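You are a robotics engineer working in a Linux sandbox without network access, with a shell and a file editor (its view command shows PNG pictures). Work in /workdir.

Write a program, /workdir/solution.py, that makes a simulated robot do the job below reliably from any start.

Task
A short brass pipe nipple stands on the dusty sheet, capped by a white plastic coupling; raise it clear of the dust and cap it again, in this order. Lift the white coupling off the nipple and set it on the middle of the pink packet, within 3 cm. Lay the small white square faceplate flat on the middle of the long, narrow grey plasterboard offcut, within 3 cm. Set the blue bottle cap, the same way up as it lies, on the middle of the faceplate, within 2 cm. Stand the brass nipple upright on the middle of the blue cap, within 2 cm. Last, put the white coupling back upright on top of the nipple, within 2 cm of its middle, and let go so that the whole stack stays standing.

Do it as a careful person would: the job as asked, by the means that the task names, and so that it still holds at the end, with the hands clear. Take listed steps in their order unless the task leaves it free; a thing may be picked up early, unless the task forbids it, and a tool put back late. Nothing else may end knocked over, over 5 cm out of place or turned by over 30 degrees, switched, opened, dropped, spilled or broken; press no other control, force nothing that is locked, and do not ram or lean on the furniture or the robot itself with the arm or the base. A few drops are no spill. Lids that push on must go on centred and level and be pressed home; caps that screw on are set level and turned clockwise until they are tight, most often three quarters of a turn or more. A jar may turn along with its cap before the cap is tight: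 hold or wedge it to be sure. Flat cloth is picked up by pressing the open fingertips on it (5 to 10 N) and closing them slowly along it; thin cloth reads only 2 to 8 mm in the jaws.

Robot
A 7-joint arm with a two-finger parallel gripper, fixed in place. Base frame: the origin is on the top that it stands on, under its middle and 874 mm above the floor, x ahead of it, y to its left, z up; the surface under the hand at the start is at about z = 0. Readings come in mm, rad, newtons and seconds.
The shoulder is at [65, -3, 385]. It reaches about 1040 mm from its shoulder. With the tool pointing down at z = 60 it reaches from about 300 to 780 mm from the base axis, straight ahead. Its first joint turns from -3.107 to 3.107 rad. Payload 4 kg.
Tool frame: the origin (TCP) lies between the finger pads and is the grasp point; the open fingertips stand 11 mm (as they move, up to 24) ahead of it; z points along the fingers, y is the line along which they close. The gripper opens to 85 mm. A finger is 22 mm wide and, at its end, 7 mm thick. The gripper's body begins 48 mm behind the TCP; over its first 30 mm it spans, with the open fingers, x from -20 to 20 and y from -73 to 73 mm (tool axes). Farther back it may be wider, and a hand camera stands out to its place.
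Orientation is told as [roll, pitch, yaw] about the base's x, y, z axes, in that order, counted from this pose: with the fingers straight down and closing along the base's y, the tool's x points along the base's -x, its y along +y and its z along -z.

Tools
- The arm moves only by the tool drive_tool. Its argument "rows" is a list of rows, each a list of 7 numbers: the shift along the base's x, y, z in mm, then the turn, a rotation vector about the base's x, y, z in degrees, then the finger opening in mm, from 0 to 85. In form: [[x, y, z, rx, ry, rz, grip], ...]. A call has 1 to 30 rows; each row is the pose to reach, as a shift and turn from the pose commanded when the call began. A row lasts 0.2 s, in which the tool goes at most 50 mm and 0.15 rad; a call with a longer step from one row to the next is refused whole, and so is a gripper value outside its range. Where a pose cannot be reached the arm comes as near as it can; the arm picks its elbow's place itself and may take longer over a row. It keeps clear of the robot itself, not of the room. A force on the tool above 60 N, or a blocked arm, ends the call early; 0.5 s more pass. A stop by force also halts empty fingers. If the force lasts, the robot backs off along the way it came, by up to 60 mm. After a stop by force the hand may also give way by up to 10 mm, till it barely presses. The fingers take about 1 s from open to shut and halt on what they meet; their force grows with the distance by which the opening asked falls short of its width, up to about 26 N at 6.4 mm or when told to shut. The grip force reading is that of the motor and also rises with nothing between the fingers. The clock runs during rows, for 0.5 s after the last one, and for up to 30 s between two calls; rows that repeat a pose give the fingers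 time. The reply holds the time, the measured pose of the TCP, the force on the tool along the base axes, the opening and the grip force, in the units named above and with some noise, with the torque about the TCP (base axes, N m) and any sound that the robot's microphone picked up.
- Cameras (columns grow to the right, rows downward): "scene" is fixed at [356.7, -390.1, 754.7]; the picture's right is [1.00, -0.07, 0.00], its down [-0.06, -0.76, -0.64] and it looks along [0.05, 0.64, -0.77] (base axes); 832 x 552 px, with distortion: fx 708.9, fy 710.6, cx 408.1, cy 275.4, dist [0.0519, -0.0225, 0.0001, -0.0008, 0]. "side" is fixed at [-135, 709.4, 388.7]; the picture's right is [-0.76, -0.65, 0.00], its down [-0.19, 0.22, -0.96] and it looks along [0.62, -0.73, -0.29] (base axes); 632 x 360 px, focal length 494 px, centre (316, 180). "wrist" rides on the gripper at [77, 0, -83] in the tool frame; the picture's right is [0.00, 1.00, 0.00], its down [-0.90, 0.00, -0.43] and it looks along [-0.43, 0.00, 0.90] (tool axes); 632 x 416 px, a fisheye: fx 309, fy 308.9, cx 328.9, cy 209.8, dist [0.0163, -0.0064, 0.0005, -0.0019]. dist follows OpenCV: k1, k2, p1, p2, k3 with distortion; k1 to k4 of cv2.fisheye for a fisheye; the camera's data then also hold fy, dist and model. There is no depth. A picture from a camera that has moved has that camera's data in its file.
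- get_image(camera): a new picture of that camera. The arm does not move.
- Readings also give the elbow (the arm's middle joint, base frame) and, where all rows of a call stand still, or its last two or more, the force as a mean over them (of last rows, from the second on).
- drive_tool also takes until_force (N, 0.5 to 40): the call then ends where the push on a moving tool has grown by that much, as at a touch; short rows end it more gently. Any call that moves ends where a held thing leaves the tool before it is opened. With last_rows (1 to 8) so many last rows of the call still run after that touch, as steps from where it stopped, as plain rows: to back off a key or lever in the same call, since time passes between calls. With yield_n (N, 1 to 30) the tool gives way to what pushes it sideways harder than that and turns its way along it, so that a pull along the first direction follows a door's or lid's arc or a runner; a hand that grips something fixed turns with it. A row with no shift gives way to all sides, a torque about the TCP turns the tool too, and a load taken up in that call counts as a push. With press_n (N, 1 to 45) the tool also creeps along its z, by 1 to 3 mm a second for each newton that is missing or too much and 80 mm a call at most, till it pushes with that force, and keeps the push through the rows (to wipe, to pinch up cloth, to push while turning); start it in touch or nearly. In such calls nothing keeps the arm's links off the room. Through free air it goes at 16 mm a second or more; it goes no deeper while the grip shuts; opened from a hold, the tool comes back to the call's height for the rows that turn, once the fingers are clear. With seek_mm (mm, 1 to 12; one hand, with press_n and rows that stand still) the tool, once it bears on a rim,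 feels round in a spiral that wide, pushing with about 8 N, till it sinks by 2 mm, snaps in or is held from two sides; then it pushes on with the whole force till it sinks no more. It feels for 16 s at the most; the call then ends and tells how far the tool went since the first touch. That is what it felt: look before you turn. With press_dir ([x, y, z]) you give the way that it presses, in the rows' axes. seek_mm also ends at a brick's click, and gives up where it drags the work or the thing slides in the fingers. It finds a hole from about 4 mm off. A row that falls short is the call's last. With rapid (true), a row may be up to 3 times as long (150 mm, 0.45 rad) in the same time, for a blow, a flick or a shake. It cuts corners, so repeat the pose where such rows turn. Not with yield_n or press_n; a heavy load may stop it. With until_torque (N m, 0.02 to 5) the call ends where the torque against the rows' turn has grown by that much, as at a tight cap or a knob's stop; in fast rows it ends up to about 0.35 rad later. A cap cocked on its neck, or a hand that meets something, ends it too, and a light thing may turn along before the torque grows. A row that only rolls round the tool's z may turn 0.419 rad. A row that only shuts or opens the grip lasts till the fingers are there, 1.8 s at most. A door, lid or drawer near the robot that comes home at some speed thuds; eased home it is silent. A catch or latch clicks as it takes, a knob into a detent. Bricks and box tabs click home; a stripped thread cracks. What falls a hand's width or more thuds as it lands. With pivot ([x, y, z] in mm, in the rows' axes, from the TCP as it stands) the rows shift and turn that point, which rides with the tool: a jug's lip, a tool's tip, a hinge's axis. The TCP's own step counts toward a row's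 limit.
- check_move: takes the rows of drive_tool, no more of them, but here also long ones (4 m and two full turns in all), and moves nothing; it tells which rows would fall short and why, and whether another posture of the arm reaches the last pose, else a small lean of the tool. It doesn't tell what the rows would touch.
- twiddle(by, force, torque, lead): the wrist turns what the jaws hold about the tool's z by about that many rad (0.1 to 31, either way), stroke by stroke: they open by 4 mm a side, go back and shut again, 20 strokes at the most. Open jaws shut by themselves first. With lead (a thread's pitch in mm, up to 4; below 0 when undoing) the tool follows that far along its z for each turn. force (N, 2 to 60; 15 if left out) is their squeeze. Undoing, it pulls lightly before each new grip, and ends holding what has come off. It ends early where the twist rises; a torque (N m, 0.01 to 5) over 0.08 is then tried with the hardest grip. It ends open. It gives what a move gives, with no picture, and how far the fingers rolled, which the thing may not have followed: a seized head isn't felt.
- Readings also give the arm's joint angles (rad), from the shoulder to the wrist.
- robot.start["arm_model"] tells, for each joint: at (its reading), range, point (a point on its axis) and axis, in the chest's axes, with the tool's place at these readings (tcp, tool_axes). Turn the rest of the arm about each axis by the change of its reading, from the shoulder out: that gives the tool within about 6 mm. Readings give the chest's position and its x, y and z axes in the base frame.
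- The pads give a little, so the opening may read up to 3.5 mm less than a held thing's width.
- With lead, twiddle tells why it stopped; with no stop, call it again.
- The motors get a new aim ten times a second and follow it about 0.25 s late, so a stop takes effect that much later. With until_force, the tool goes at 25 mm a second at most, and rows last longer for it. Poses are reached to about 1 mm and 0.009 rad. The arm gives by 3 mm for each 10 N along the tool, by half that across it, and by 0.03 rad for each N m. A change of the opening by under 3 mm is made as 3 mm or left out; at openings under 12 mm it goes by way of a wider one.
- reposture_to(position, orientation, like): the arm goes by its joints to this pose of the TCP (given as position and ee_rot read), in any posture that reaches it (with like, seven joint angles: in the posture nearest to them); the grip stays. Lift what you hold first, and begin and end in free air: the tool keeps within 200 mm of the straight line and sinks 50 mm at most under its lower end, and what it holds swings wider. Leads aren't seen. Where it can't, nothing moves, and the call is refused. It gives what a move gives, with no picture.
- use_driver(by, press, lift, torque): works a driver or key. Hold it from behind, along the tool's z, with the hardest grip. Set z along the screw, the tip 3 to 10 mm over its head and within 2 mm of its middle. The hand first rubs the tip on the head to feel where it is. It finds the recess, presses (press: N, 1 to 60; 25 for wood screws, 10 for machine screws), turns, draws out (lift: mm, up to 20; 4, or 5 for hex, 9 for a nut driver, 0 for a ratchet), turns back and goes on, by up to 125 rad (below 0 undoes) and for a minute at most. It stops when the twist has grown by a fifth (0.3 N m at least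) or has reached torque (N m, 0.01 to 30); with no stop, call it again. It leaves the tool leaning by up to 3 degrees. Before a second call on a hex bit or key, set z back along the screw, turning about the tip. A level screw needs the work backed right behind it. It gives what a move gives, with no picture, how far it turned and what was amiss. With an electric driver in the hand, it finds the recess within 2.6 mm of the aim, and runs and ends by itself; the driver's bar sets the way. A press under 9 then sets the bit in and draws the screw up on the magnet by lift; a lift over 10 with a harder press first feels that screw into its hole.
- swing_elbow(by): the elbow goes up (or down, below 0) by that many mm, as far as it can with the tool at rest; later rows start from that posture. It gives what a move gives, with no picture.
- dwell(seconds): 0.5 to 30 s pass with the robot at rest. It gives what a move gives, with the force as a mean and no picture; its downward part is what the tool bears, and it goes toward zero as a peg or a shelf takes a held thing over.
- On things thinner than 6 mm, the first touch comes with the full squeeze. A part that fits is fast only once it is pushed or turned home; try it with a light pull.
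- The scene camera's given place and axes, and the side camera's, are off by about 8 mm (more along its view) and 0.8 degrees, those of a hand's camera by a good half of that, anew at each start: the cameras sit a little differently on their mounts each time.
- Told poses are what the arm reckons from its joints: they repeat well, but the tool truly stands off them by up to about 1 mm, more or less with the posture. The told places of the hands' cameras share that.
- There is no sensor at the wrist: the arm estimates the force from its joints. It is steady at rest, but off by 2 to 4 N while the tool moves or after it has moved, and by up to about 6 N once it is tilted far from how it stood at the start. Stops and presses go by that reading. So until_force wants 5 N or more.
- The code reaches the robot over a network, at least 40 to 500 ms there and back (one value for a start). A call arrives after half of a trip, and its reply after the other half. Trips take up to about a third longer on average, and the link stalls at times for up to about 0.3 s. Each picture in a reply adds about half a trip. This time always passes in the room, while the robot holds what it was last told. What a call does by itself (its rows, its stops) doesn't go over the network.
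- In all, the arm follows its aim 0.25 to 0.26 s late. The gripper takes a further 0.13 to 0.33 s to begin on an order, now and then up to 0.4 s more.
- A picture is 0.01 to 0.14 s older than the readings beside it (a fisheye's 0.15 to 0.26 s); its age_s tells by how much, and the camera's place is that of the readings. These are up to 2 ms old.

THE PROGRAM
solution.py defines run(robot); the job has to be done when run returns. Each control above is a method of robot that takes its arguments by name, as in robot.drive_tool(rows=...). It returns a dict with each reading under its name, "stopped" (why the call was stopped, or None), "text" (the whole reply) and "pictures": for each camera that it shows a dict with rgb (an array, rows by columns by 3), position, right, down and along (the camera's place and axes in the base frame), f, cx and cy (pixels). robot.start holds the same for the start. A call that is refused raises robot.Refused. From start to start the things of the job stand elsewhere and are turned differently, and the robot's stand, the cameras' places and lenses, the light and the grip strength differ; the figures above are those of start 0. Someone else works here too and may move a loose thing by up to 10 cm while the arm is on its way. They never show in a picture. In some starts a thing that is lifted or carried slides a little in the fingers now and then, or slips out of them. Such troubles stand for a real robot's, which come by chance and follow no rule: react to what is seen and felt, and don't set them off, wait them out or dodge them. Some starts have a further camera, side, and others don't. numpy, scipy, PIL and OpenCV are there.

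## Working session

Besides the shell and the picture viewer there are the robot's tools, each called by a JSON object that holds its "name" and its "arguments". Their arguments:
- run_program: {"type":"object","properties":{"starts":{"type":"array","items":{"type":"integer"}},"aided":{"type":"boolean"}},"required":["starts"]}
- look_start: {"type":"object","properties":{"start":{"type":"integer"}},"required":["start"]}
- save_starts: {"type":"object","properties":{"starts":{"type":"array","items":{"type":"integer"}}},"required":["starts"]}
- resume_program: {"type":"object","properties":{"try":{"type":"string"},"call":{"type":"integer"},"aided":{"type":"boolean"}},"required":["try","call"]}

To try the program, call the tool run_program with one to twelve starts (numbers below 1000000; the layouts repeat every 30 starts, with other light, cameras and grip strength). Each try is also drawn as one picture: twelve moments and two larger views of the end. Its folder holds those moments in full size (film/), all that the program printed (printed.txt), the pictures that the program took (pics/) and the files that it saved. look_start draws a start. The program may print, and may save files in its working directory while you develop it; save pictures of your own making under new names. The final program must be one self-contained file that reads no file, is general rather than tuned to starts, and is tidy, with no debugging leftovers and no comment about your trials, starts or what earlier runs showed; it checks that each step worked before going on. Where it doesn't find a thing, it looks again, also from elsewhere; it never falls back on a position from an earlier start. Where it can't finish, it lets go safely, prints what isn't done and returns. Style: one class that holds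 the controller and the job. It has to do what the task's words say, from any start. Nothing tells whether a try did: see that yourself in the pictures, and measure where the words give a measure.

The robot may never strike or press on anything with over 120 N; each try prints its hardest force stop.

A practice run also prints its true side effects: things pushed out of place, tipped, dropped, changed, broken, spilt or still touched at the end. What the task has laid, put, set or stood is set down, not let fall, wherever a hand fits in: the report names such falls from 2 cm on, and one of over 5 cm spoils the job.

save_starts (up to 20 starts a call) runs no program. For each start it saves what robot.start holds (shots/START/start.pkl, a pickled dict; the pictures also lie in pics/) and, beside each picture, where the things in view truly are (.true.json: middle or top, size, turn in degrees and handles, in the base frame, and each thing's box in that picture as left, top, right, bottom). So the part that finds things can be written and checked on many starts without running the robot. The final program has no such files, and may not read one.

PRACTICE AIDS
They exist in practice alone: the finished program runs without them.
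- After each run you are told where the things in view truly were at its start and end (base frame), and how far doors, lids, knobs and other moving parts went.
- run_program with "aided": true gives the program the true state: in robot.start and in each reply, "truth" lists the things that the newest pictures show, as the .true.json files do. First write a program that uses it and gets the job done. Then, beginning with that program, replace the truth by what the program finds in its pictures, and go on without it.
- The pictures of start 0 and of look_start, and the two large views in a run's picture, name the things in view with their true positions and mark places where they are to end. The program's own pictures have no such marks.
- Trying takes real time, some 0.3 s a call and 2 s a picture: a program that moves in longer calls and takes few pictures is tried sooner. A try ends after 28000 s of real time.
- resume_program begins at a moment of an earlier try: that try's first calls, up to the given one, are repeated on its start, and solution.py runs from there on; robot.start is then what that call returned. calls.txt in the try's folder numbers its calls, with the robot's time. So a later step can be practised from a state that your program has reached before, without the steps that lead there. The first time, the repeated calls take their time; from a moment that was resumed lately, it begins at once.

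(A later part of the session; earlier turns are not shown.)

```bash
        for name, where in self.things.items():
            if name != without:
                rows, columns = cells(np.vstack(solid(name, where)))
                footprint = np.zeros_like(heights)
                hull = cv2.convexHull(np.column_stack([columns, rows]).astype(np.int32))
                cv2.fillConvexPoly(footprint, hull, float(top_of(name, where)))
                heights = np.maximum(heights, footprint)
        return heights

    def body(self, opening):
        """Points all over the hand and what it holds, in the hand's frame."""
        parts = gripper_parts(opening) + WRIST_PARTS
        return wireframe(parts + ([placed(self.in_hand, box_of(self.held))] if self.held else []))

    def cheapest(self, hands, costs, opening, without=None):
        """Of some poses of the hand, the one that is best clear of things and easiest on the arm."""
        heights, body = self.heights(without), self.body(opening)
        near, wide = widened(heights, 4), widened(heights, 16)
        totals = [cost + self.awkwardness(hand) + 3 * max(-gap(placed(hand, body), near) - 2, 0)
                  + 0.4 * max(-gap(placed(hand, body), wide) - 2, 0) for hand, cost in zip(hands, costs)]
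        if min(totals) >= 1000:
            raise LookupError("the place is out of the arm's reach")
        return hands[int(np.argmin(totals))]

    def travel(self, goal, heights=None):
        """Go to a pose clear of everything: empty over the top, loaded low and round tall things."""
        heights = widened(self.heights() if heights is None else heights, 12)
        body, margin = self.body(self.reading["opening"]), CARRY_GAP if self.held else 25.0
        start, end = self.present_coordinates(), self.coordinates(goal)
        line = end[:2] - start[:2]
        aside = np.array([-line[1], line[0]]) / max(np.linalg.norm(line), 60)
        share = np.linspace(0, 1, int(max(np.linalg.norm(line) / 8, abs(end - start)[3:].max() / 6)) + 3)
        routes = []
        for detour, bend in product((0, -45, 45, -90, 90, -135, 135), (0.5, 0.25, 0.75)):
            path = start + share[:, None] * (end - start)
            path[:, :2] += detour * np.interp(share, (0, bend, 1), (0, 1, 0))[:, None] * aside
            level = [pose((*point[:2], 0), *point[3:]) for point in path]
            needed = np.array([margin - gap(placed(hand, body), heights) for hand in level])
            run = np.append(0, np.cumsum(np.linalg.norm(np.diff(path[:, :2], axis=0), axis=1)))
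            floor = np.zeros_like(share) if self.held else path[:, 2].copy()
            floor[[0, -1]] = start[2], end[2]
            slack = 0.8 * np.maximum(abs(run[:, None] - run) - 10, 0)
            path[:, 2] = np.max(np.maximum(needed, floor) - slack, axis=1)
            spare = min(self.stretch(shifted(hand, z * UP)) for hand, z in zip(level, path[:, 2]))
            routes.append((0.05 * run[-1] + path[:, 2].mean() + 0.5 * path[:, 2].max()
                           + 50 * max(4 - spare, 0), path))
            if not self.held:
                break
        path = min(routes, key=lambda route: route[0])[1]
        if path[0, 2] > start[2] + 3:
            self.shift((path[0, 2] - start[2]) * UP, 8 if self.held else 25)
        self.follow(np.vstack([self.present_coordinates(), path[1:]]))

    def hover(self, position, z, twist=0.0):
        """Bring the hand over a place to look at it, drawn in as far as the reach demands."""
        heading = self.azimuth(position)
        hand = pose((*position[:2], z), heading - 180 + twist)
        while self.stretch(hand) < 25:
            hand = shifted(hand, -10 * pose(yaw=heading)[:3, 0])
        self.travel(hand)

    # ------------------------------------------------------------------ seeing

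    @staticmethod
    def told_camera(picture):
        camera = pose(picture["position"])
        axes = np.column_stack([picture["right"], picture["down"], picture["along"]])
        camera[:3, :3] = Rotation.from_matrix(axes).as_matrix()
        return camera

    def look(self):
        """A new view from the hand camera."""
        picture = self.robot.get_image(camera="wrist")["pictures"]["wrist"]
        hand = self.told_camera(picture) @ np.linalg.inv(self.told_mount)
        hand[:3, 3] = self.reading["position"]
        rgb, colours = read_colours(picture["rgb"])
        view = Record(lens=picture, hand=hand, camera=hand @ self.mount, rgb=rgb, colours=colours,
                      channels={name: rgb @ np.float32(mix) for name, mix in EDGE_CHANNELS.items()})
        border = cv2.morphologyEx(np.uint8(picture["rgb"].max(axis=2) < 6), cv2.MORPH_OPEN, np.ones((9, 9)))
        count, labels = cv2.connectedComponents(border)
        corners = labels[[0, 0, -1, -1], [0, -1, 0, -1]]
        border = cv2.dilate(np.uint8(np.isin(labels, corners[corners > 0])), np.ones((9, 9)))
        gripper = [placed(hand, part) for part in gripper_parts(self.reading["opening"])]
        view.blind = border | covered(view, gripper, 3 if self.calibrated else 20)
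        return view

    def hidden(self, view, name, where=None):
        """Mask of what may hide a thing: the gripper, what it holds, and things that stand higher."""
        parts = solid(self.held, view.hand @ self.in_hand) if self.held else []
        for other, there in self.things.items():
            if other != name and (where is None or top_of(other, there) > where[2, 3] + 1):
                parts += solid(other, there)
        return view.blind | covered(view, parts, 3)

    def levels(self, name, position):
        """Heights at which a thing's foot could rest near that position."""
        levels = [0.0]
        if name == "coupling":
            levels.append(SHAPES["nipple"].half[2] + SHAPES["nipple"].seat)
        for other, there in self.things.items():
            local = placed(np.linalg.inv(there), position)
            if other != name and name not in ("offcut", "packet") and np.all(
                    abs(local[:2]) < np.add(SHAPES[other].half[:2], 25)):
                levels.append(seat_of(other, there)[2])
        return levels

    def resting_poses(self, view, name, guess, lying):
        """Ways in which a thing could rest on the line of sight to a guessed pose."""
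        shape, eye = SHAPES[name], view.camera[:3, 3]
        for level in self.levels(name, guess[:3, 3]):
            z = level + shape.half[0 if lying else 2]
            position = eye + (guess[:3, 3] - eye) * (z - eye[2]) / (guess[2, 3] - eye[2])
            if lying:
                yield from (pose(position, yaw, 90) @ pose(yaw=30) for yaw in range(0, 180, 30))
            else:
                turns = (0, 20, 40) if shape.symmetry == 60 else (0,)
                yield from (pose(position, yaw_of(guess) + turn) for turn in turns)

    def search(self, view, name):
        """The best fit of a thing anywhere in the view: upright, lying on its side, or aslant."""
        shape = SHAPES[name]
        freedom = SLIDE if self.calibrated else SLIDE_AND_RISE
        centre = view.hand[:3, 3]
        span = min(1.3 * view.camera[2, 3] + 60, 450)
        everything = pose((0, 0, np.inf))
        guesses = candidates(view, name, self.hidden(view, name, everything), (*centre[:2], shape.half[2]), span)
        results = []
        for lying in (False, True) if shape.bore else (False,):
            for guess in guesses:
                for where in self.resting_poses(view, name, guess, lying):
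                    hidden = self.hidden(view, name, where)
                    result = fit(view, name, where, hidden, freedom, (16, 10, 6, 4, 2.5))
                    if result.match.visible > 0.55:
                        results.append(result)
                if best_of(results).score > SURE:
                    return best_of(results)
        best = best_of(results)
        if self.calibrated and best.score > 0.25:
            aslant = fit(view, name, best.pose, self.hidden(view, name, best.pose), TUMBLE,
                         (10, 8, 6, 6, 4, 4, 2.5))
            if aslant.score > max(best.score + 0.12, SURE) and -2 < foot_of(name, aslant.pose)[2] < 45:
                return aslant
        return best

    def spot(self, view, name):
        """Look for a thing in a view, first where it was; note its pose, or that it has gone."""
        known, result, in_view = self.things.get(name), Record(score=0.0), False
        if known is not None and self.calibrated:
            hidden = self.hidden(view, name, known)
            in_view = visible_outline(view, name, known, hidden)[1] > 0.2
            if in_view:
                result = fit(view, name, known, hidden, SLIDE)
        if result.score < SURE:
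            found = self.search(view, name)
            if found.score > (result.score + 0.05 if in_view else 0.7):
                result = found
        if result.score >= FAIR:
            self.note(name, result.pose)
            return result
        if in_view:
            del self.things[name]
        return None

    def note(self, name, where):
        self.things[name], self.last_seen[name] = where, where[:3, 3]

    def outlooks(self):
        """High viewpoints that between them cover the sheet within the arm's reach."""
        for heading, share, twist in ((0, 0.6, 90), (20, 0.6, -90), (25, 0.85, 0), (-10, 0.85, 0),
                                      (55, 0.6, 0), (-40, 0.6, 0)):
            yield self.shoulder + share * self.reach * pose(yaw=heading)[:3, 0], 290, twist

    def find(self, name):
        """Look for a thing round where it was last seen, from several sides, then everywhere."""
        near = [(self.last_seen[name], z, twist) for z, twist in ((130, 0), (180, 90), (180, -90))
                ] if name in self.last_seen else []
        for viewpoint in near + list(self.outlooks()):
            self.hover(*viewpoint)
            if self.spot(self.look(), name):
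                return
        raise LookupError(f"the {name} is nowhere to be seen")

    def map_clutter(self, view):
        """Enter in the clutter map what the view shows that is neither sheet nor a known thing."""
        axis = (np.arange(MAP_SIZE) - MAP_SIZE // 2) * MAP_CELL
        ground = np.dstack([*np.meshgrid(axis, axis), np.full((MAP_SIZE, MAP_SIZE), 5.0)])
        pixels = project(view.lens, view.camera, ground)
        known = [part for name, where in self.things.items() for part in solid(name, where)]
        seen = sample(view.blind | covered(view, known, 8), pixels, outside=1, order=0) == 0
        seen &= np.linalg.norm(ground - view.camera[:3, 3], axis=2) < 1.6 * view.camera[2, 3]
        strange = np.uint8(seen & (sample(view.colours["sheet"], pixels) < 0.5))
        strange = cv2.morphologyEx(strange, cv2.MORPH_CLOSE, np.ones((3, 3)))
        self.clutter[seen] = CLUTTER_HEIGHT * cv2.morphologyEx(strange, cv2.MORPH_OPEN, np.ones((5, 5)))[seen]

    def survey(self):
        """Find the things, calibrate the camera on them, and map what else lies about."""
        wanted, views = [name for name in SHAPES if name != "nipple"], []
        for viewpoint in self.outlooks():
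            self.hover(*viewpoint)
            views.append(self.look())
            for name in reversed(wanted):
                self.spot(views[-1], name)
            if len(views) > 1 and all(name in self.things for name in wanted):
                break
        if "faceplate" not in self.things:
            raise LookupError("the faceplate is nowhere to be seen")
        if not any(self.calibrate(views if first else []) for first in (True, False, False)):
            raise LookupError("the hand camera could not be calibrated")
        self.things.clear()
        for view in views:
            view.camera = view.hand @ self.mount
            for name in reversed(wanted):
                self.spot(view, name)
        if "coupling" in self.things and foot_of("coupling", self.things["coupling"])[2] > 15:
            self.note("nipple", pose((*self.things["coupling"][:2, 3], SHAPES["nipple"].half[2])))
        for view in views:
            self.map_clutter(view)

    def calibrate(self, views):
        """Find how the camera truly sits on the hand, from flat things seen from all round."""
        views, centre = list(views), self.last_seen["faceplate"]
        side = np.sign(self.twist(self.hand))
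        for aside, z, twist in ((0, 135, 90 * side), (0, 135, 0), (0, 135, -90 * side),
                                (60, 105, -45 * side), (-60, 105, -45 * side)):
            self.hover(centre + aside * pose(yaw=self.azimuth(centre) + twist)[:3, 1], z, twist)
            views.append(self.look())
        sightings = []
        for view, name in product(views, ("faceplate", "offcut", "cap")):
            result = self.search(view, name)
            if result.score > 0.7:
                sightings.append(Record(view=view, name=name, pose=result.pose, match=result.match))
        while len(sightings) >= 6:
            mount, errors = self.adjust_mount(sightings)
            if max(errors) < 0.8:
                self.mount, self.calibrated = mount, True
                return True
            del sightings[int(np.argmax(errors))]
        return False

    def adjust_mount(self, sightings):
        """The camera mount that makes all sightings agree, and each one's error in pixels."""
        first = {sighting.name: sighting.pose for sighting in reversed(sightings)}
        slots = {name: 6 + 3 * index for index, name in enumerate(first)}

        def errors(values):
            mount = nudged(self.told_mount, values[:6])
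            for sighting in sightings:
                name, shape = sighting.name, SHAPES[sighting.name]
                x, y, turn = values[slots[name]:slots[name] + 3]
                yaw = yaw_of(sighting.pose)
                if shape.symmetry:
                    yaw += wrapped(yaw_of(first[name]) - yaw, shape.symmetry) + turn
                where = pose((first[name][0, 3] + x, first[name][1, 3] + y, shape.half[2]), yaw)
                yield sighting.match.weights * misfit(
                    sighting.view.lens, sighting.view.hand @ mount, where, sighting.match)

        values = np.zeros(6 + 3 * len(first))
        prior = np.append([0.05] * 3 + [0.5] * 3, np.full(3 * len(first), 0.001))
        for scale in (4.0, 0.5):
            values = least_squares(lambda v: np.concatenate([*errors(v), prior * v]), values,
                                   loss="soft_l1", f_scale=scale, diff_step=None, max_nfev=25).x
        return nudged(self.told_mount, values[:6]), [np.mean(abs(error)) for error in errors(values)]

    def check_hold(self, view):
        """Measure how the held thing sits in the fingers, where it may have slid or swung."""
        name, axes = self.held, view.hand[:3, :3].T
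        sliding = np.hstack([axes, np.zeros((3, 3))])
        swinging = np.vstack([sliding, np.append(np.zeros(3), axes[1])])
        where = view.hand @ self.in_hand
        best = fit(view, name, where, view.blind, sliding)
        if best.score < SURE:
            best = best_of([best] + [fit(view, name, shifted(where, -drop * UP), view.blind, sliding)
                                     for drop in (4, 8, 12, 17, 22)])
        if best.score < SURE:
            swung = best_of(fit(view, name, nudged(start, np.append(np.zeros(3), swing * axes[1])),
                                view.blind, swinging, (10, 8, 6, 4, 4, 2.5))
                            for start in (best.pose, shifted(where, -12 * UP)) for swing in (0, -15, 15, -35, 35))
            if swung.score > best.score + 0.1:
                best = swung
        if best.score < 0.45:
            raise RuntimeError(f"the {name} is not seen in the fingers")
        self.in_hand = np.linalg.inv(view.hand) @ best.pose

    # ------------------------------------------------------------------ picking

    def plan_grasp(self, name, opening, tried):
        """The hand's pose for taking a thing; one on its side is taken aslant, to be stood up."""
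        shape, where = SHAPES[name], self.things[name]
        if tilt_of(where) < 45:
            frame, height = where, shape.half[2] - shape.lip
            ways = product(np.arange(0, 360, shape.symmetry or 15), (0, 8, 16, 25))
        else:
            frame = pose(where[:3, 3], np.degrees(np.arctan2(where[1, 2], where[0, 2])))
            height, ways = shape.half[0] - 1.5, product((0, 180), (-35, 55))
        hands, costs = [], []
        for turn, lean in ways:
            depth = (height - 11 * abs(np.sin(np.radians(lean)))) / np.cos(np.radians(lean))
            hand = frame @ pose(yaw=turn, pitch=lean) @ pose((0, 0, fingertip(shape.width) - depth))
            again = sum(abs(wrapped(yaw_of(hand) - yaw, 180)) < 25 for yaw in tried)
            hands.append(hand)
            costs.append(0.3 * abs(lean) + 12 * again)
        return self.cheapest(hands, costs, opening, without=name)

    def stays(self, name, tolerance):
        """Look again: is the thing still where it was?"""
        before = self.things[name]
        return bool(self.spot(self.look(), name)) and np.linalg.norm(
            self.things[name][:3, 3] - before[:3, 3]) < tolerance

    def reach_for(self, name, tried):
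        """Bring the open fingers round a thing, looking at each stage; tell whether they are there."""
        shape = SHAPES[name]
        opening = min(shape.width + 18, 85)
        if name not in self.things:
            self.find(name)
        if self.grip != opening:
            self.set_grip(opening)
        grasp = self.plan_grasp(name, opening, tried)
        up = self.things[name][:3, 2] if tilt_of(self.things[name]) < 45 else UP
        clear = 2 * min(shape.half[2], self.things[name][2, 3]) + 4
        self.travel(shifted(grasp, (clear + 40) * UP))
        if not self.stays(name, 12):
            return False
        grasp = self.plan_grasp(name, opening, tried)
        self.travel(shifted(grasp, (clear + 20) * UP))
        self.go(shifted(grasp, clear * up))
        relative = np.linalg.inv(self.things[name]) @ grasp
        if not self.stays(name, 3):
            return False
        grasp = self.things[name] @ relative
        tips = (0, 0, -fingertip(opening))
        self.settle(shifted(grasp, clear * up), tips, 0.4 if opening - shape.width < 6 else 1.0)
        if shape.lip == 0:  # a thin thing is taken as deep as can be: feel for what it lies on
            if self.shift(up * ((grasp - self.hand)[:3, 3] @ up - 4), 2, until_force=TOUCH):
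                self.shift(0.9 * up)
        else:
            self.shift(up * ((grasp - self.hand)[:3, 3] @ up), 4, until_force=TOUCH)
        if (self.hand - grasp)[:3, 3] @ up > (2.5 if shape.lip == 0 else 5):
            tried.append(yaw_of(grasp))
            return False
        return self.stays(name, 4)

    def pick(self, name):
        """Take a thing and lift it clear."""
        shape, tried = SHAPES[name], []
        for _ in range(8):
            if self.reach_for(name, tried):
                break
            self.rise()
        else:
            raise RuntimeError(f"the fingers did not get round the {name}")
        self.set_grip(shape.width - 9)
        where = self.things.pop(name)
        if not self.holding() or abs(self.reading["opening"] - shape.width) > 5:
            raise RuntimeError(f"the fingers did not close on the {name} as they should")
        relative = np.linalg.inv(self.hand) @ where
        pitch = wrapped(np.degrees(np.arctan2(relative[0, 2], relative[2, 2])), 180)
        self.held, self.in_hand = name, pose((relative[0, 3], 0, relative[2, 3]), pitch=pitch)
        self.set_down = {pair for pair in self.set_down if pair[0] != name or pair == UNCAP[:2]}
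        sleeved = name == "coupling" and "nipple" in self.things and apart(where, self.things["nipple"]) < 12
        self.shift((CARRY_GAP + 15 * sleeved) * UP, 4)
        view = self.look()
        self.check_hold(view)
        if sleeved:
            self.things["nipple"][:2, 3] = where[:2, 3]

    def rise(self):
        """Draw the empty hand straight up till it is over everything near."""
        points = placed(self.hand, self.body(self.reading["opening"]))
        self.shift(max(25 - gap(points, widened(self.heights(), 20)), 10) * UP, 12)

    # ------------------------------------------------------------------ placing

    def plan_release(self, seat, yaws):
        """The hand's pose that stands the held thing upright on a point."""
        middle = seat + SHAPES[self.held].half[2] * UP
        hands = [pose(middle, yaw) @ np.linalg.inv(self.in_hand) for yaw in yaws]
        costs = [0.01 * abs(self.twist(hand) - self.twist(self.hand)) for hand in hands]
        return self.cheapest(hands, costs, self.reading["opening"] + 10)

    def approach(self, base):
        """Carry the held thing to where the camera sees its base; give the yaw for setting it down."""
        shape = SHAPES[base]
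        for _ in range(5):
            if base not in self.things:
                self.find(base)
            where, long = self.things[base], shape.symmetry == 180
            yaws = yaw_of(where) + np.arange(0, 360, 180 if long else 15)
            release = self.plan_release(seat_of(base, where), yaws)
            over = shifted(release, (shape.half[2] - shape.seat + CARRY_GAP + 4) * UP)
            heights = self.heights()
            around = np.zeros_like(heights)  # the base may have been pushed aside since it was seen
            cv2.circle(around, tuple(map(int, cells(where[:3, 3])[::-1])), int(110 / MAP_CELL),
                       float(min(top_of(base, where), 22) - 8), -1)
            self.travel(shifted(over, (0 if long else 35) * pose(yaw=yaw_of(over))[:3, 0]),
                        np.maximum(heights, around))
            view = self.look()
            self.check_hold(view)
            if self.spot(view, base) and np.linalg.norm((self.things[base] - where)[:3, 3]) < 10:
                return yaw_of(release)
        raise RuntimeError(f"the {base} is not seen steadily")

    def lower(self, seat, distance):
        """Lower the held thing till it touches; tell whether its foot has come to the seat."""
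        if distance > 24:
            self.shift((22 - distance) * UP, 3, until_force=TOUCH)
        touched = self.shift(-(min(distance, 24) + 5) * UP, 1, until_force=TOUCH)
        self.check_hold(self.look())
        return touched and abs(foot_of(self.held, self.hand @ self.in_hand)[2] - seat[2]) < 4

    def release(self):
        """Open the fingers, draw back, and see that the thing stands where it was left."""
        name, where = self.held, self.hand @ self.in_hand
        self.held = None
        self.set_grip(min(SHAPES[name].width + 18, 85))
        level = min(self.levels(name, where[:3, 3]), key=lambda z: abs(z - foot_of(name, where)[2]))
        self.note(name, pose((*where[:2, 3], level + SHAPES[name].half[2]), yaw_of(where)))
        self.shift((2 * SHAPES[name].half[2] + 35) * UP, 8)
        view = self.look()
        if not self.spot(view, name):
            raise RuntimeError(f"the {name} is not seen where it was set down")
        return view

    def place(self, base, tolerance):
        """Set the held thing on the middle of its base; the coupling is slid over the nipple."""
        name, shape = self.held, SHAPES[base]
        sleeve = shape.half[2] - shape.seat
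        for bias in ((0, 0), (0, 0), (1, 0), (-1, 0), (0, 1), (0, -1), (2, 0), (-2, 0)):
            yaw = self.approach(base)
            if not self.stands_ready(base):
                raise RuntimeError(f"the {base} is no longer in its place")
            before = self.things[base]
            seat = seat_of(base, before) + placed(pose(yaw=yaw), (*bias, 0))
            self.go(shifted(self.plan_release(seat, [yaw]), (sleeve + 12) * UP))
            view = self.look()
            self.check_hold(view)
            if not sleeve and not (self.spot(view, base) and apart(self.things[base], before) < 5):
                continue
            above = shifted(self.plan_release(seat, [yaw]), (sleeve + 4) * UP)
            self.go(above)
            self.settle(above, foot_of(name, self.in_hand), 0.35 if sleeve else 1.0)
            if self.lower(seat, sleeve + 4):
                break
            self.shift((seat[2] + sleeve + 12 - foot_of(name, self.hand @ self.in_hand)[2]) * UP, 4)
        else:
            raise RuntimeError(f"the {name} did not come to rest on the {base}")
        view = self.release()
        if not sleeve:
            self.spot(view, base)
        if not self.rests_on(name, base, tolerance):
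            raise RuntimeError(f"the {name} does not stand on the middle of the {base}")
        self.set_down.add((name, base))

    def park(self):
        """Stand the held thing on the nearest free patch of the sheet."""
        room = widened(self.heights(), max(SHAPES[self.held].half) + 35)
        here = (self.hand @ self.in_hand)[:3, 3] * [1, 1, 0]
        hands, costs = [], []
        for radius, heading in product(range(0, 241, 30), range(0, 360, 30)):
            spot = here + radius * pose(yaw=heading)[:3, 0]
            if room[cells(spot)] == 0 and np.linalg.norm(spot[:2] - self.shoulder[:2]) > 300:
                for twist in (0, -45, 45, -90, 90):
                    middle = pose(spot + SHAPES[self.held].half[2] * UP, self.azimuth(spot) - 180 + twist)
                    hands.append(middle @ np.linalg.inv(self.in_hand))
                    costs.append(0.03 * radius)
        if not hands:
            raise LookupError("there is no free patch on the sheet")
        release = self.cheapest(hands, costs, self.reading["opening"] + 10)
        self.travel(shifted(release, CARRY_GAP * UP))
        self.feel_down()
        self.release()

    def feel_down(self):
        """Lower the held thing till it touches whatever is under it."""
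        for _ in range(8):
            if self.shift(-40 * UP, 1.5, until_force=TOUCH):
                return

    # ------------------------------------------------------------------ the job

    def rests_on(self, name, base, tolerance):
        if name not in self.things or base not in self.things:
            return False
        offset = foot_of(name, self.things[name]) - seat_of(base, self.things[base])
        return np.hypot(*offset[:2]) < tolerance and abs(offset[2]) < 3.5 and tilt_of(self.things[name]) < 8

    def stands_ready(self, base):
        """Is a thing level and, if it belongs on another, on that one?"""
        return tilt_of(self.things[base]) < 8 and all(
            self.rests_on(*step) for step in STACK if step[0] == base)

    def open_steps(self):
        """The steps still to do, in their order."""
        steps = [] if UNCAP[:2] in self.set_down else [UNCAP]
        for index, step in enumerate(STACK):
            if step[:2] not in self.set_down or not self.rests_on(*step):
                return steps + STACK[index:]
        return steps

    def uppermost(self, name, sparing=None):
        """The topmost of the things that lie on a thing, or the thing itself if it is bare."""
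        there = self.things[name]
        for other, where in self.things.items():
            local = placed(np.linalg.inv(there), where[:3, 3])
            if other not in (name, sparing, "offcut", "packet") and where[2, 3] > there[2, 3] + 5 and np.all(
                    abs(local[:2]) < np.minimum(SHAPES[name].half[:2], 55)):
                return self.uppermost(other)
        return name

    def take_step(self, name, base, tolerance):
        """Do a step, or first what it needs: clear away what is on top, stand up what has fallen."""
        for wanted in (base, name):
            if wanted not in self.things:
                self.find(wanted)
        on_thing, on_base = self.uppermost(name), self.uppermost(base, sparing=name)
        moved = on_thing if on_thing != name else on_base if on_base != base else name
        self.pick(moved)
        if moved != name or tilt_of(self.in_hand) > 30:
            self.park()
        else:
            self.place(base, tolerance)

    def review(self, position):
        """Look over a place from above and bring what is known of the things there up to date."""
        self.hover(position, 175)
        view = self.look()
        for name in sorted(self.things, key=lambda name: -self.things[name][2, 3]):
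            hidden = self.hidden(view, name, self.things[name])
            if visible_outline(view, name, self.things[name], hidden)[1] > 0.45:
                self.spot(view, name)

    def recover(self):
        """After a mishap: put down what is held, draw back, and take stock."""
        if self.held:
            self.park()
        elif self.holding():
            self.set_grip(min(self.reading["opening"] + 18, 85))
        position = self.hand[:3, 3]
        self.shift(50 * UP, 10)
        if abs(self.reading["joint angles"][4]) > 2.4 or abs(self.reading["joint angles"][6]) > 2.9:
            self.unwind()
        self.review(position)

    def unwind(self):
        """Bring the arm back to its plain posture, high over the sheet."""
        self.shift(max(240 - self.hand[2, 3], 1) * UP, 30)
        heading = self.azimuth(self.hand[:3, 3])
        position = self.shoulder * [1, 1, 0] + placed(pose(yaw=heading), (0.6 * self.reach, 0, 260))
        self.reading = self.robot.reposture_to(
            position=position.tolist(), orientation=[0.0, 0.0, float(np.radians(wrapped(heading - 180)))],
            like=[float(np.radians(heading)), 0.5, 0.0, 1.75, 0.0, 0.9, 0.0])

    def work(self):
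        """Take steps till a last look finds the whole stack standing."""
        mishap = False
        for _ in range(MAX_MOVES):
            try:
                if mishap:
                    self.recover()
                mishap = False
                if not self.calibrated:
                    self.survey()
                if self.open_steps():
                    self.take_step(*self.open_steps()[0])
                if not self.open_steps():
                    self.review(self.things["nipple"][:3, 3])
                    if not self.open_steps():
                        return
            except RuntimeError as error:
                print(f"Trying again: {error}.")
                mishap = True

    def let_go(self):
        """Set down whatever is still held, where it is, and take the hand clear."""
        try:
            if self.held:
                self.feel_down()
            self.held = None
            if self.holding():
                self.set_grip(min(self.reading["opening"] + 18, 85))
            self.shift(max(180 - self.hand[2, 3], 1) * UP, 12)
        except (RuntimeError, self.robot.Refused) as error:
            print(f"While letting go: {error}.")

    def run(self):
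        try:
            self.work()
        except (LookupError, self.robot.Refused) as error:
            print(f"Giving up: {error}.")
        if self.open_steps():
            self.let_go()
            print("Not done:", "; ".join(f"{name} on {base}" for name, base, _ in self.open_steps()))
        else:
            print("Done: the stack stands, with the coupling back on the nipple.")


def run(robot):
    Stacker(robot).run()
E
cat > dev/tail.py <<'E'


# ==== development logging ====
import time as _t, pickle as _pk, traceback as _tb, zlib as _z
_N=dict(coupling='white pipe coupling',packet='wall plug packet',faceplate='blank faceplate',offcut='plasterboard offcut',cap='bottle cap',nipple='brass nipple')
def _f(a,n=1): return '['+' '.join(f'{x:.{n}f}' for x in a)+']'
class Dev(Stacker):
    def __init__(s,robot):
        s.out=open('out.txt','w',buffering=1); s.log=[]; s.truth={}; s.t0=_t.time(); super().__init__(robot)
    def p(s,*a): print(f"{s.reading['clock']:6.1f}",*a,file=s.out)
    def drive(s,rows,**o):
        try: return super().drive(rows,**o)
        finally:
            r=s.reading; ex=[l for l in r['text'].split('\n') if l.startswith(('heard','out of'))]
            s.p('  drive',len(rows),_f(rows[-1]),'->',_f(r['position']),_f(np.degrees(r['ee_rot'])),'F',_f(r['force']),'op',r['opening'],'q',_f(np.array(r['joint angles'])[2:],2),(r['stopped'] or '')[:70],*ex)
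    def look(s):
        g=s.robot.get_image; box=[]
        class R:
            def get_image(_,camera): box.append(g(camera=camera)); return box[0]
        rb=s.robot; s.robot=R()
        try: v=super().look()
        finally: s.robot=rb
        s.truth={k:t for k,n in _N.items() for t in box[0].get('truth',[]) if t['name']==n}
        pic=dict(box[0]['pictures']['wrist']); pic.pop('rgb')
        s.log.append(dict(pic=pic,reading={k:s.reading[k] for k in ('position','ee_rot','opening','clock')},truth=s.truth,things={k:w.copy() for k,w in s.things.items()},held=s.held,in_hand=s.in_hand,mount=s.mount,told=s.told_mount,cal=s.calibrated))
        v.n=len(s.log)-1; v.truth=s.truth; s.p(' look',v.n); return v
    def err(s,v,name,w):
        t=v.truth.get(name); return f"err {_f(w[:3,3]-t['centre'])} ttilt {t['tilt']}" if t else ''
    def spot(s,v,name):
        t=_t.process_time(); r=super().spot(v,name)
        s.p('   spot',v.n,name,*((_f(r.pose[:3,3]),f'yaw {yaw_of(r.pose):.1f} tilt {tilt_of(r.pose):.0f} score {r.score:.2f} vis {r.match.visible:.2f}',s.err(v,name,r.pose)) if r else ('NONE',v.truth.get(name,{}).get('centre'))),f'{_t.process_time()-t:.1f}s'); return r
    def check_hold(s,v):
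        super().check_hold(v); r=fit(v,s.held,v.hand@s.in_hand,v.blind,SLIDE,())
        s.p('   hold',v.n,s.held,_f(s.in_hand[:3,3],2),f'tilt {tilt_of(s.in_hand):.1f} score {r.score:.2f}',s.err(v,s.held,v.hand@s.in_hand))
    def adjust_mount(s,si):
        m,e=super().adjust_mount(si); s.p('mount',_f(m[:3,3],2),_f(Rotation.from_matrix(m[:3,:3]@s.told_mount[:3,:3].T).as_rotvec(degrees=True),2),' '.join(f'{x.view.n}{x.name[0]}:{y:.2f}' for x,y in zip(si,e))); return m,e
def _wrap(n):
    def f(s,*a,**k):
        s.p('#',n,*[x for x in a if isinstance(x,(str,float,int))])
        try: r=getattr(Stacker,n)(s,*a,**k)
        except Exception as e: s.p('!',n,repr(e)); raise
        if isinstance(r,(bool,np.bool_)) and not r: s.p('!',n,'False')
        return r
    setattr(Dev,n,f)
for _n in ('survey','pick','reach_for','place','approach','lower','release','park','find','review','recover','unwind','let_go'): _wrap(_n)
def run(robot):
    d=Dev(robot)
    try: d.run()
    finally: d.p('real',round(_t.time()-d.t0),'cpu',round(_t.process_time())); _pk.dump(d.log,open('log.pkl','wb'))
E
cat > dev/build.sh <<'E'
cd /workdir; cat dev/main.py dev/tail.py $1 > solution.py; python3 -c "import solution" && echo built
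E
sh dev/build.sh
```

```text
built
```

```bash
cd /workdir && ls && ls dev runs && wc -l dev/main.py dev/tail.py && cat dev/build.sh
```

```text
dev
pics
runs
shots
solution.py
start0
dev:
aided1.py
build.sh
bundle.pkl
c.jpg
col.py
crop.py
data.py
lm.py
m.jpg
m_scene_0.jpg
m_scene_12.jpg
m_scene_24.jpg
main.py
mont.py
slide.py
sum.py
sum2.py
t1.py
t2.py
t3.py
tail.py
vis.py

runs:
003_start0
004_start1
005_start14
005_start2
005_start21
005_start3
005_start5
005_start6
006_start1
 1082 dev/main.py
   49 dev/tail.py
 1131 total
cd /workdir; cat dev/main.py dev/tail.py $1 > solution.py; python3 -c "import solution" && echo built
```

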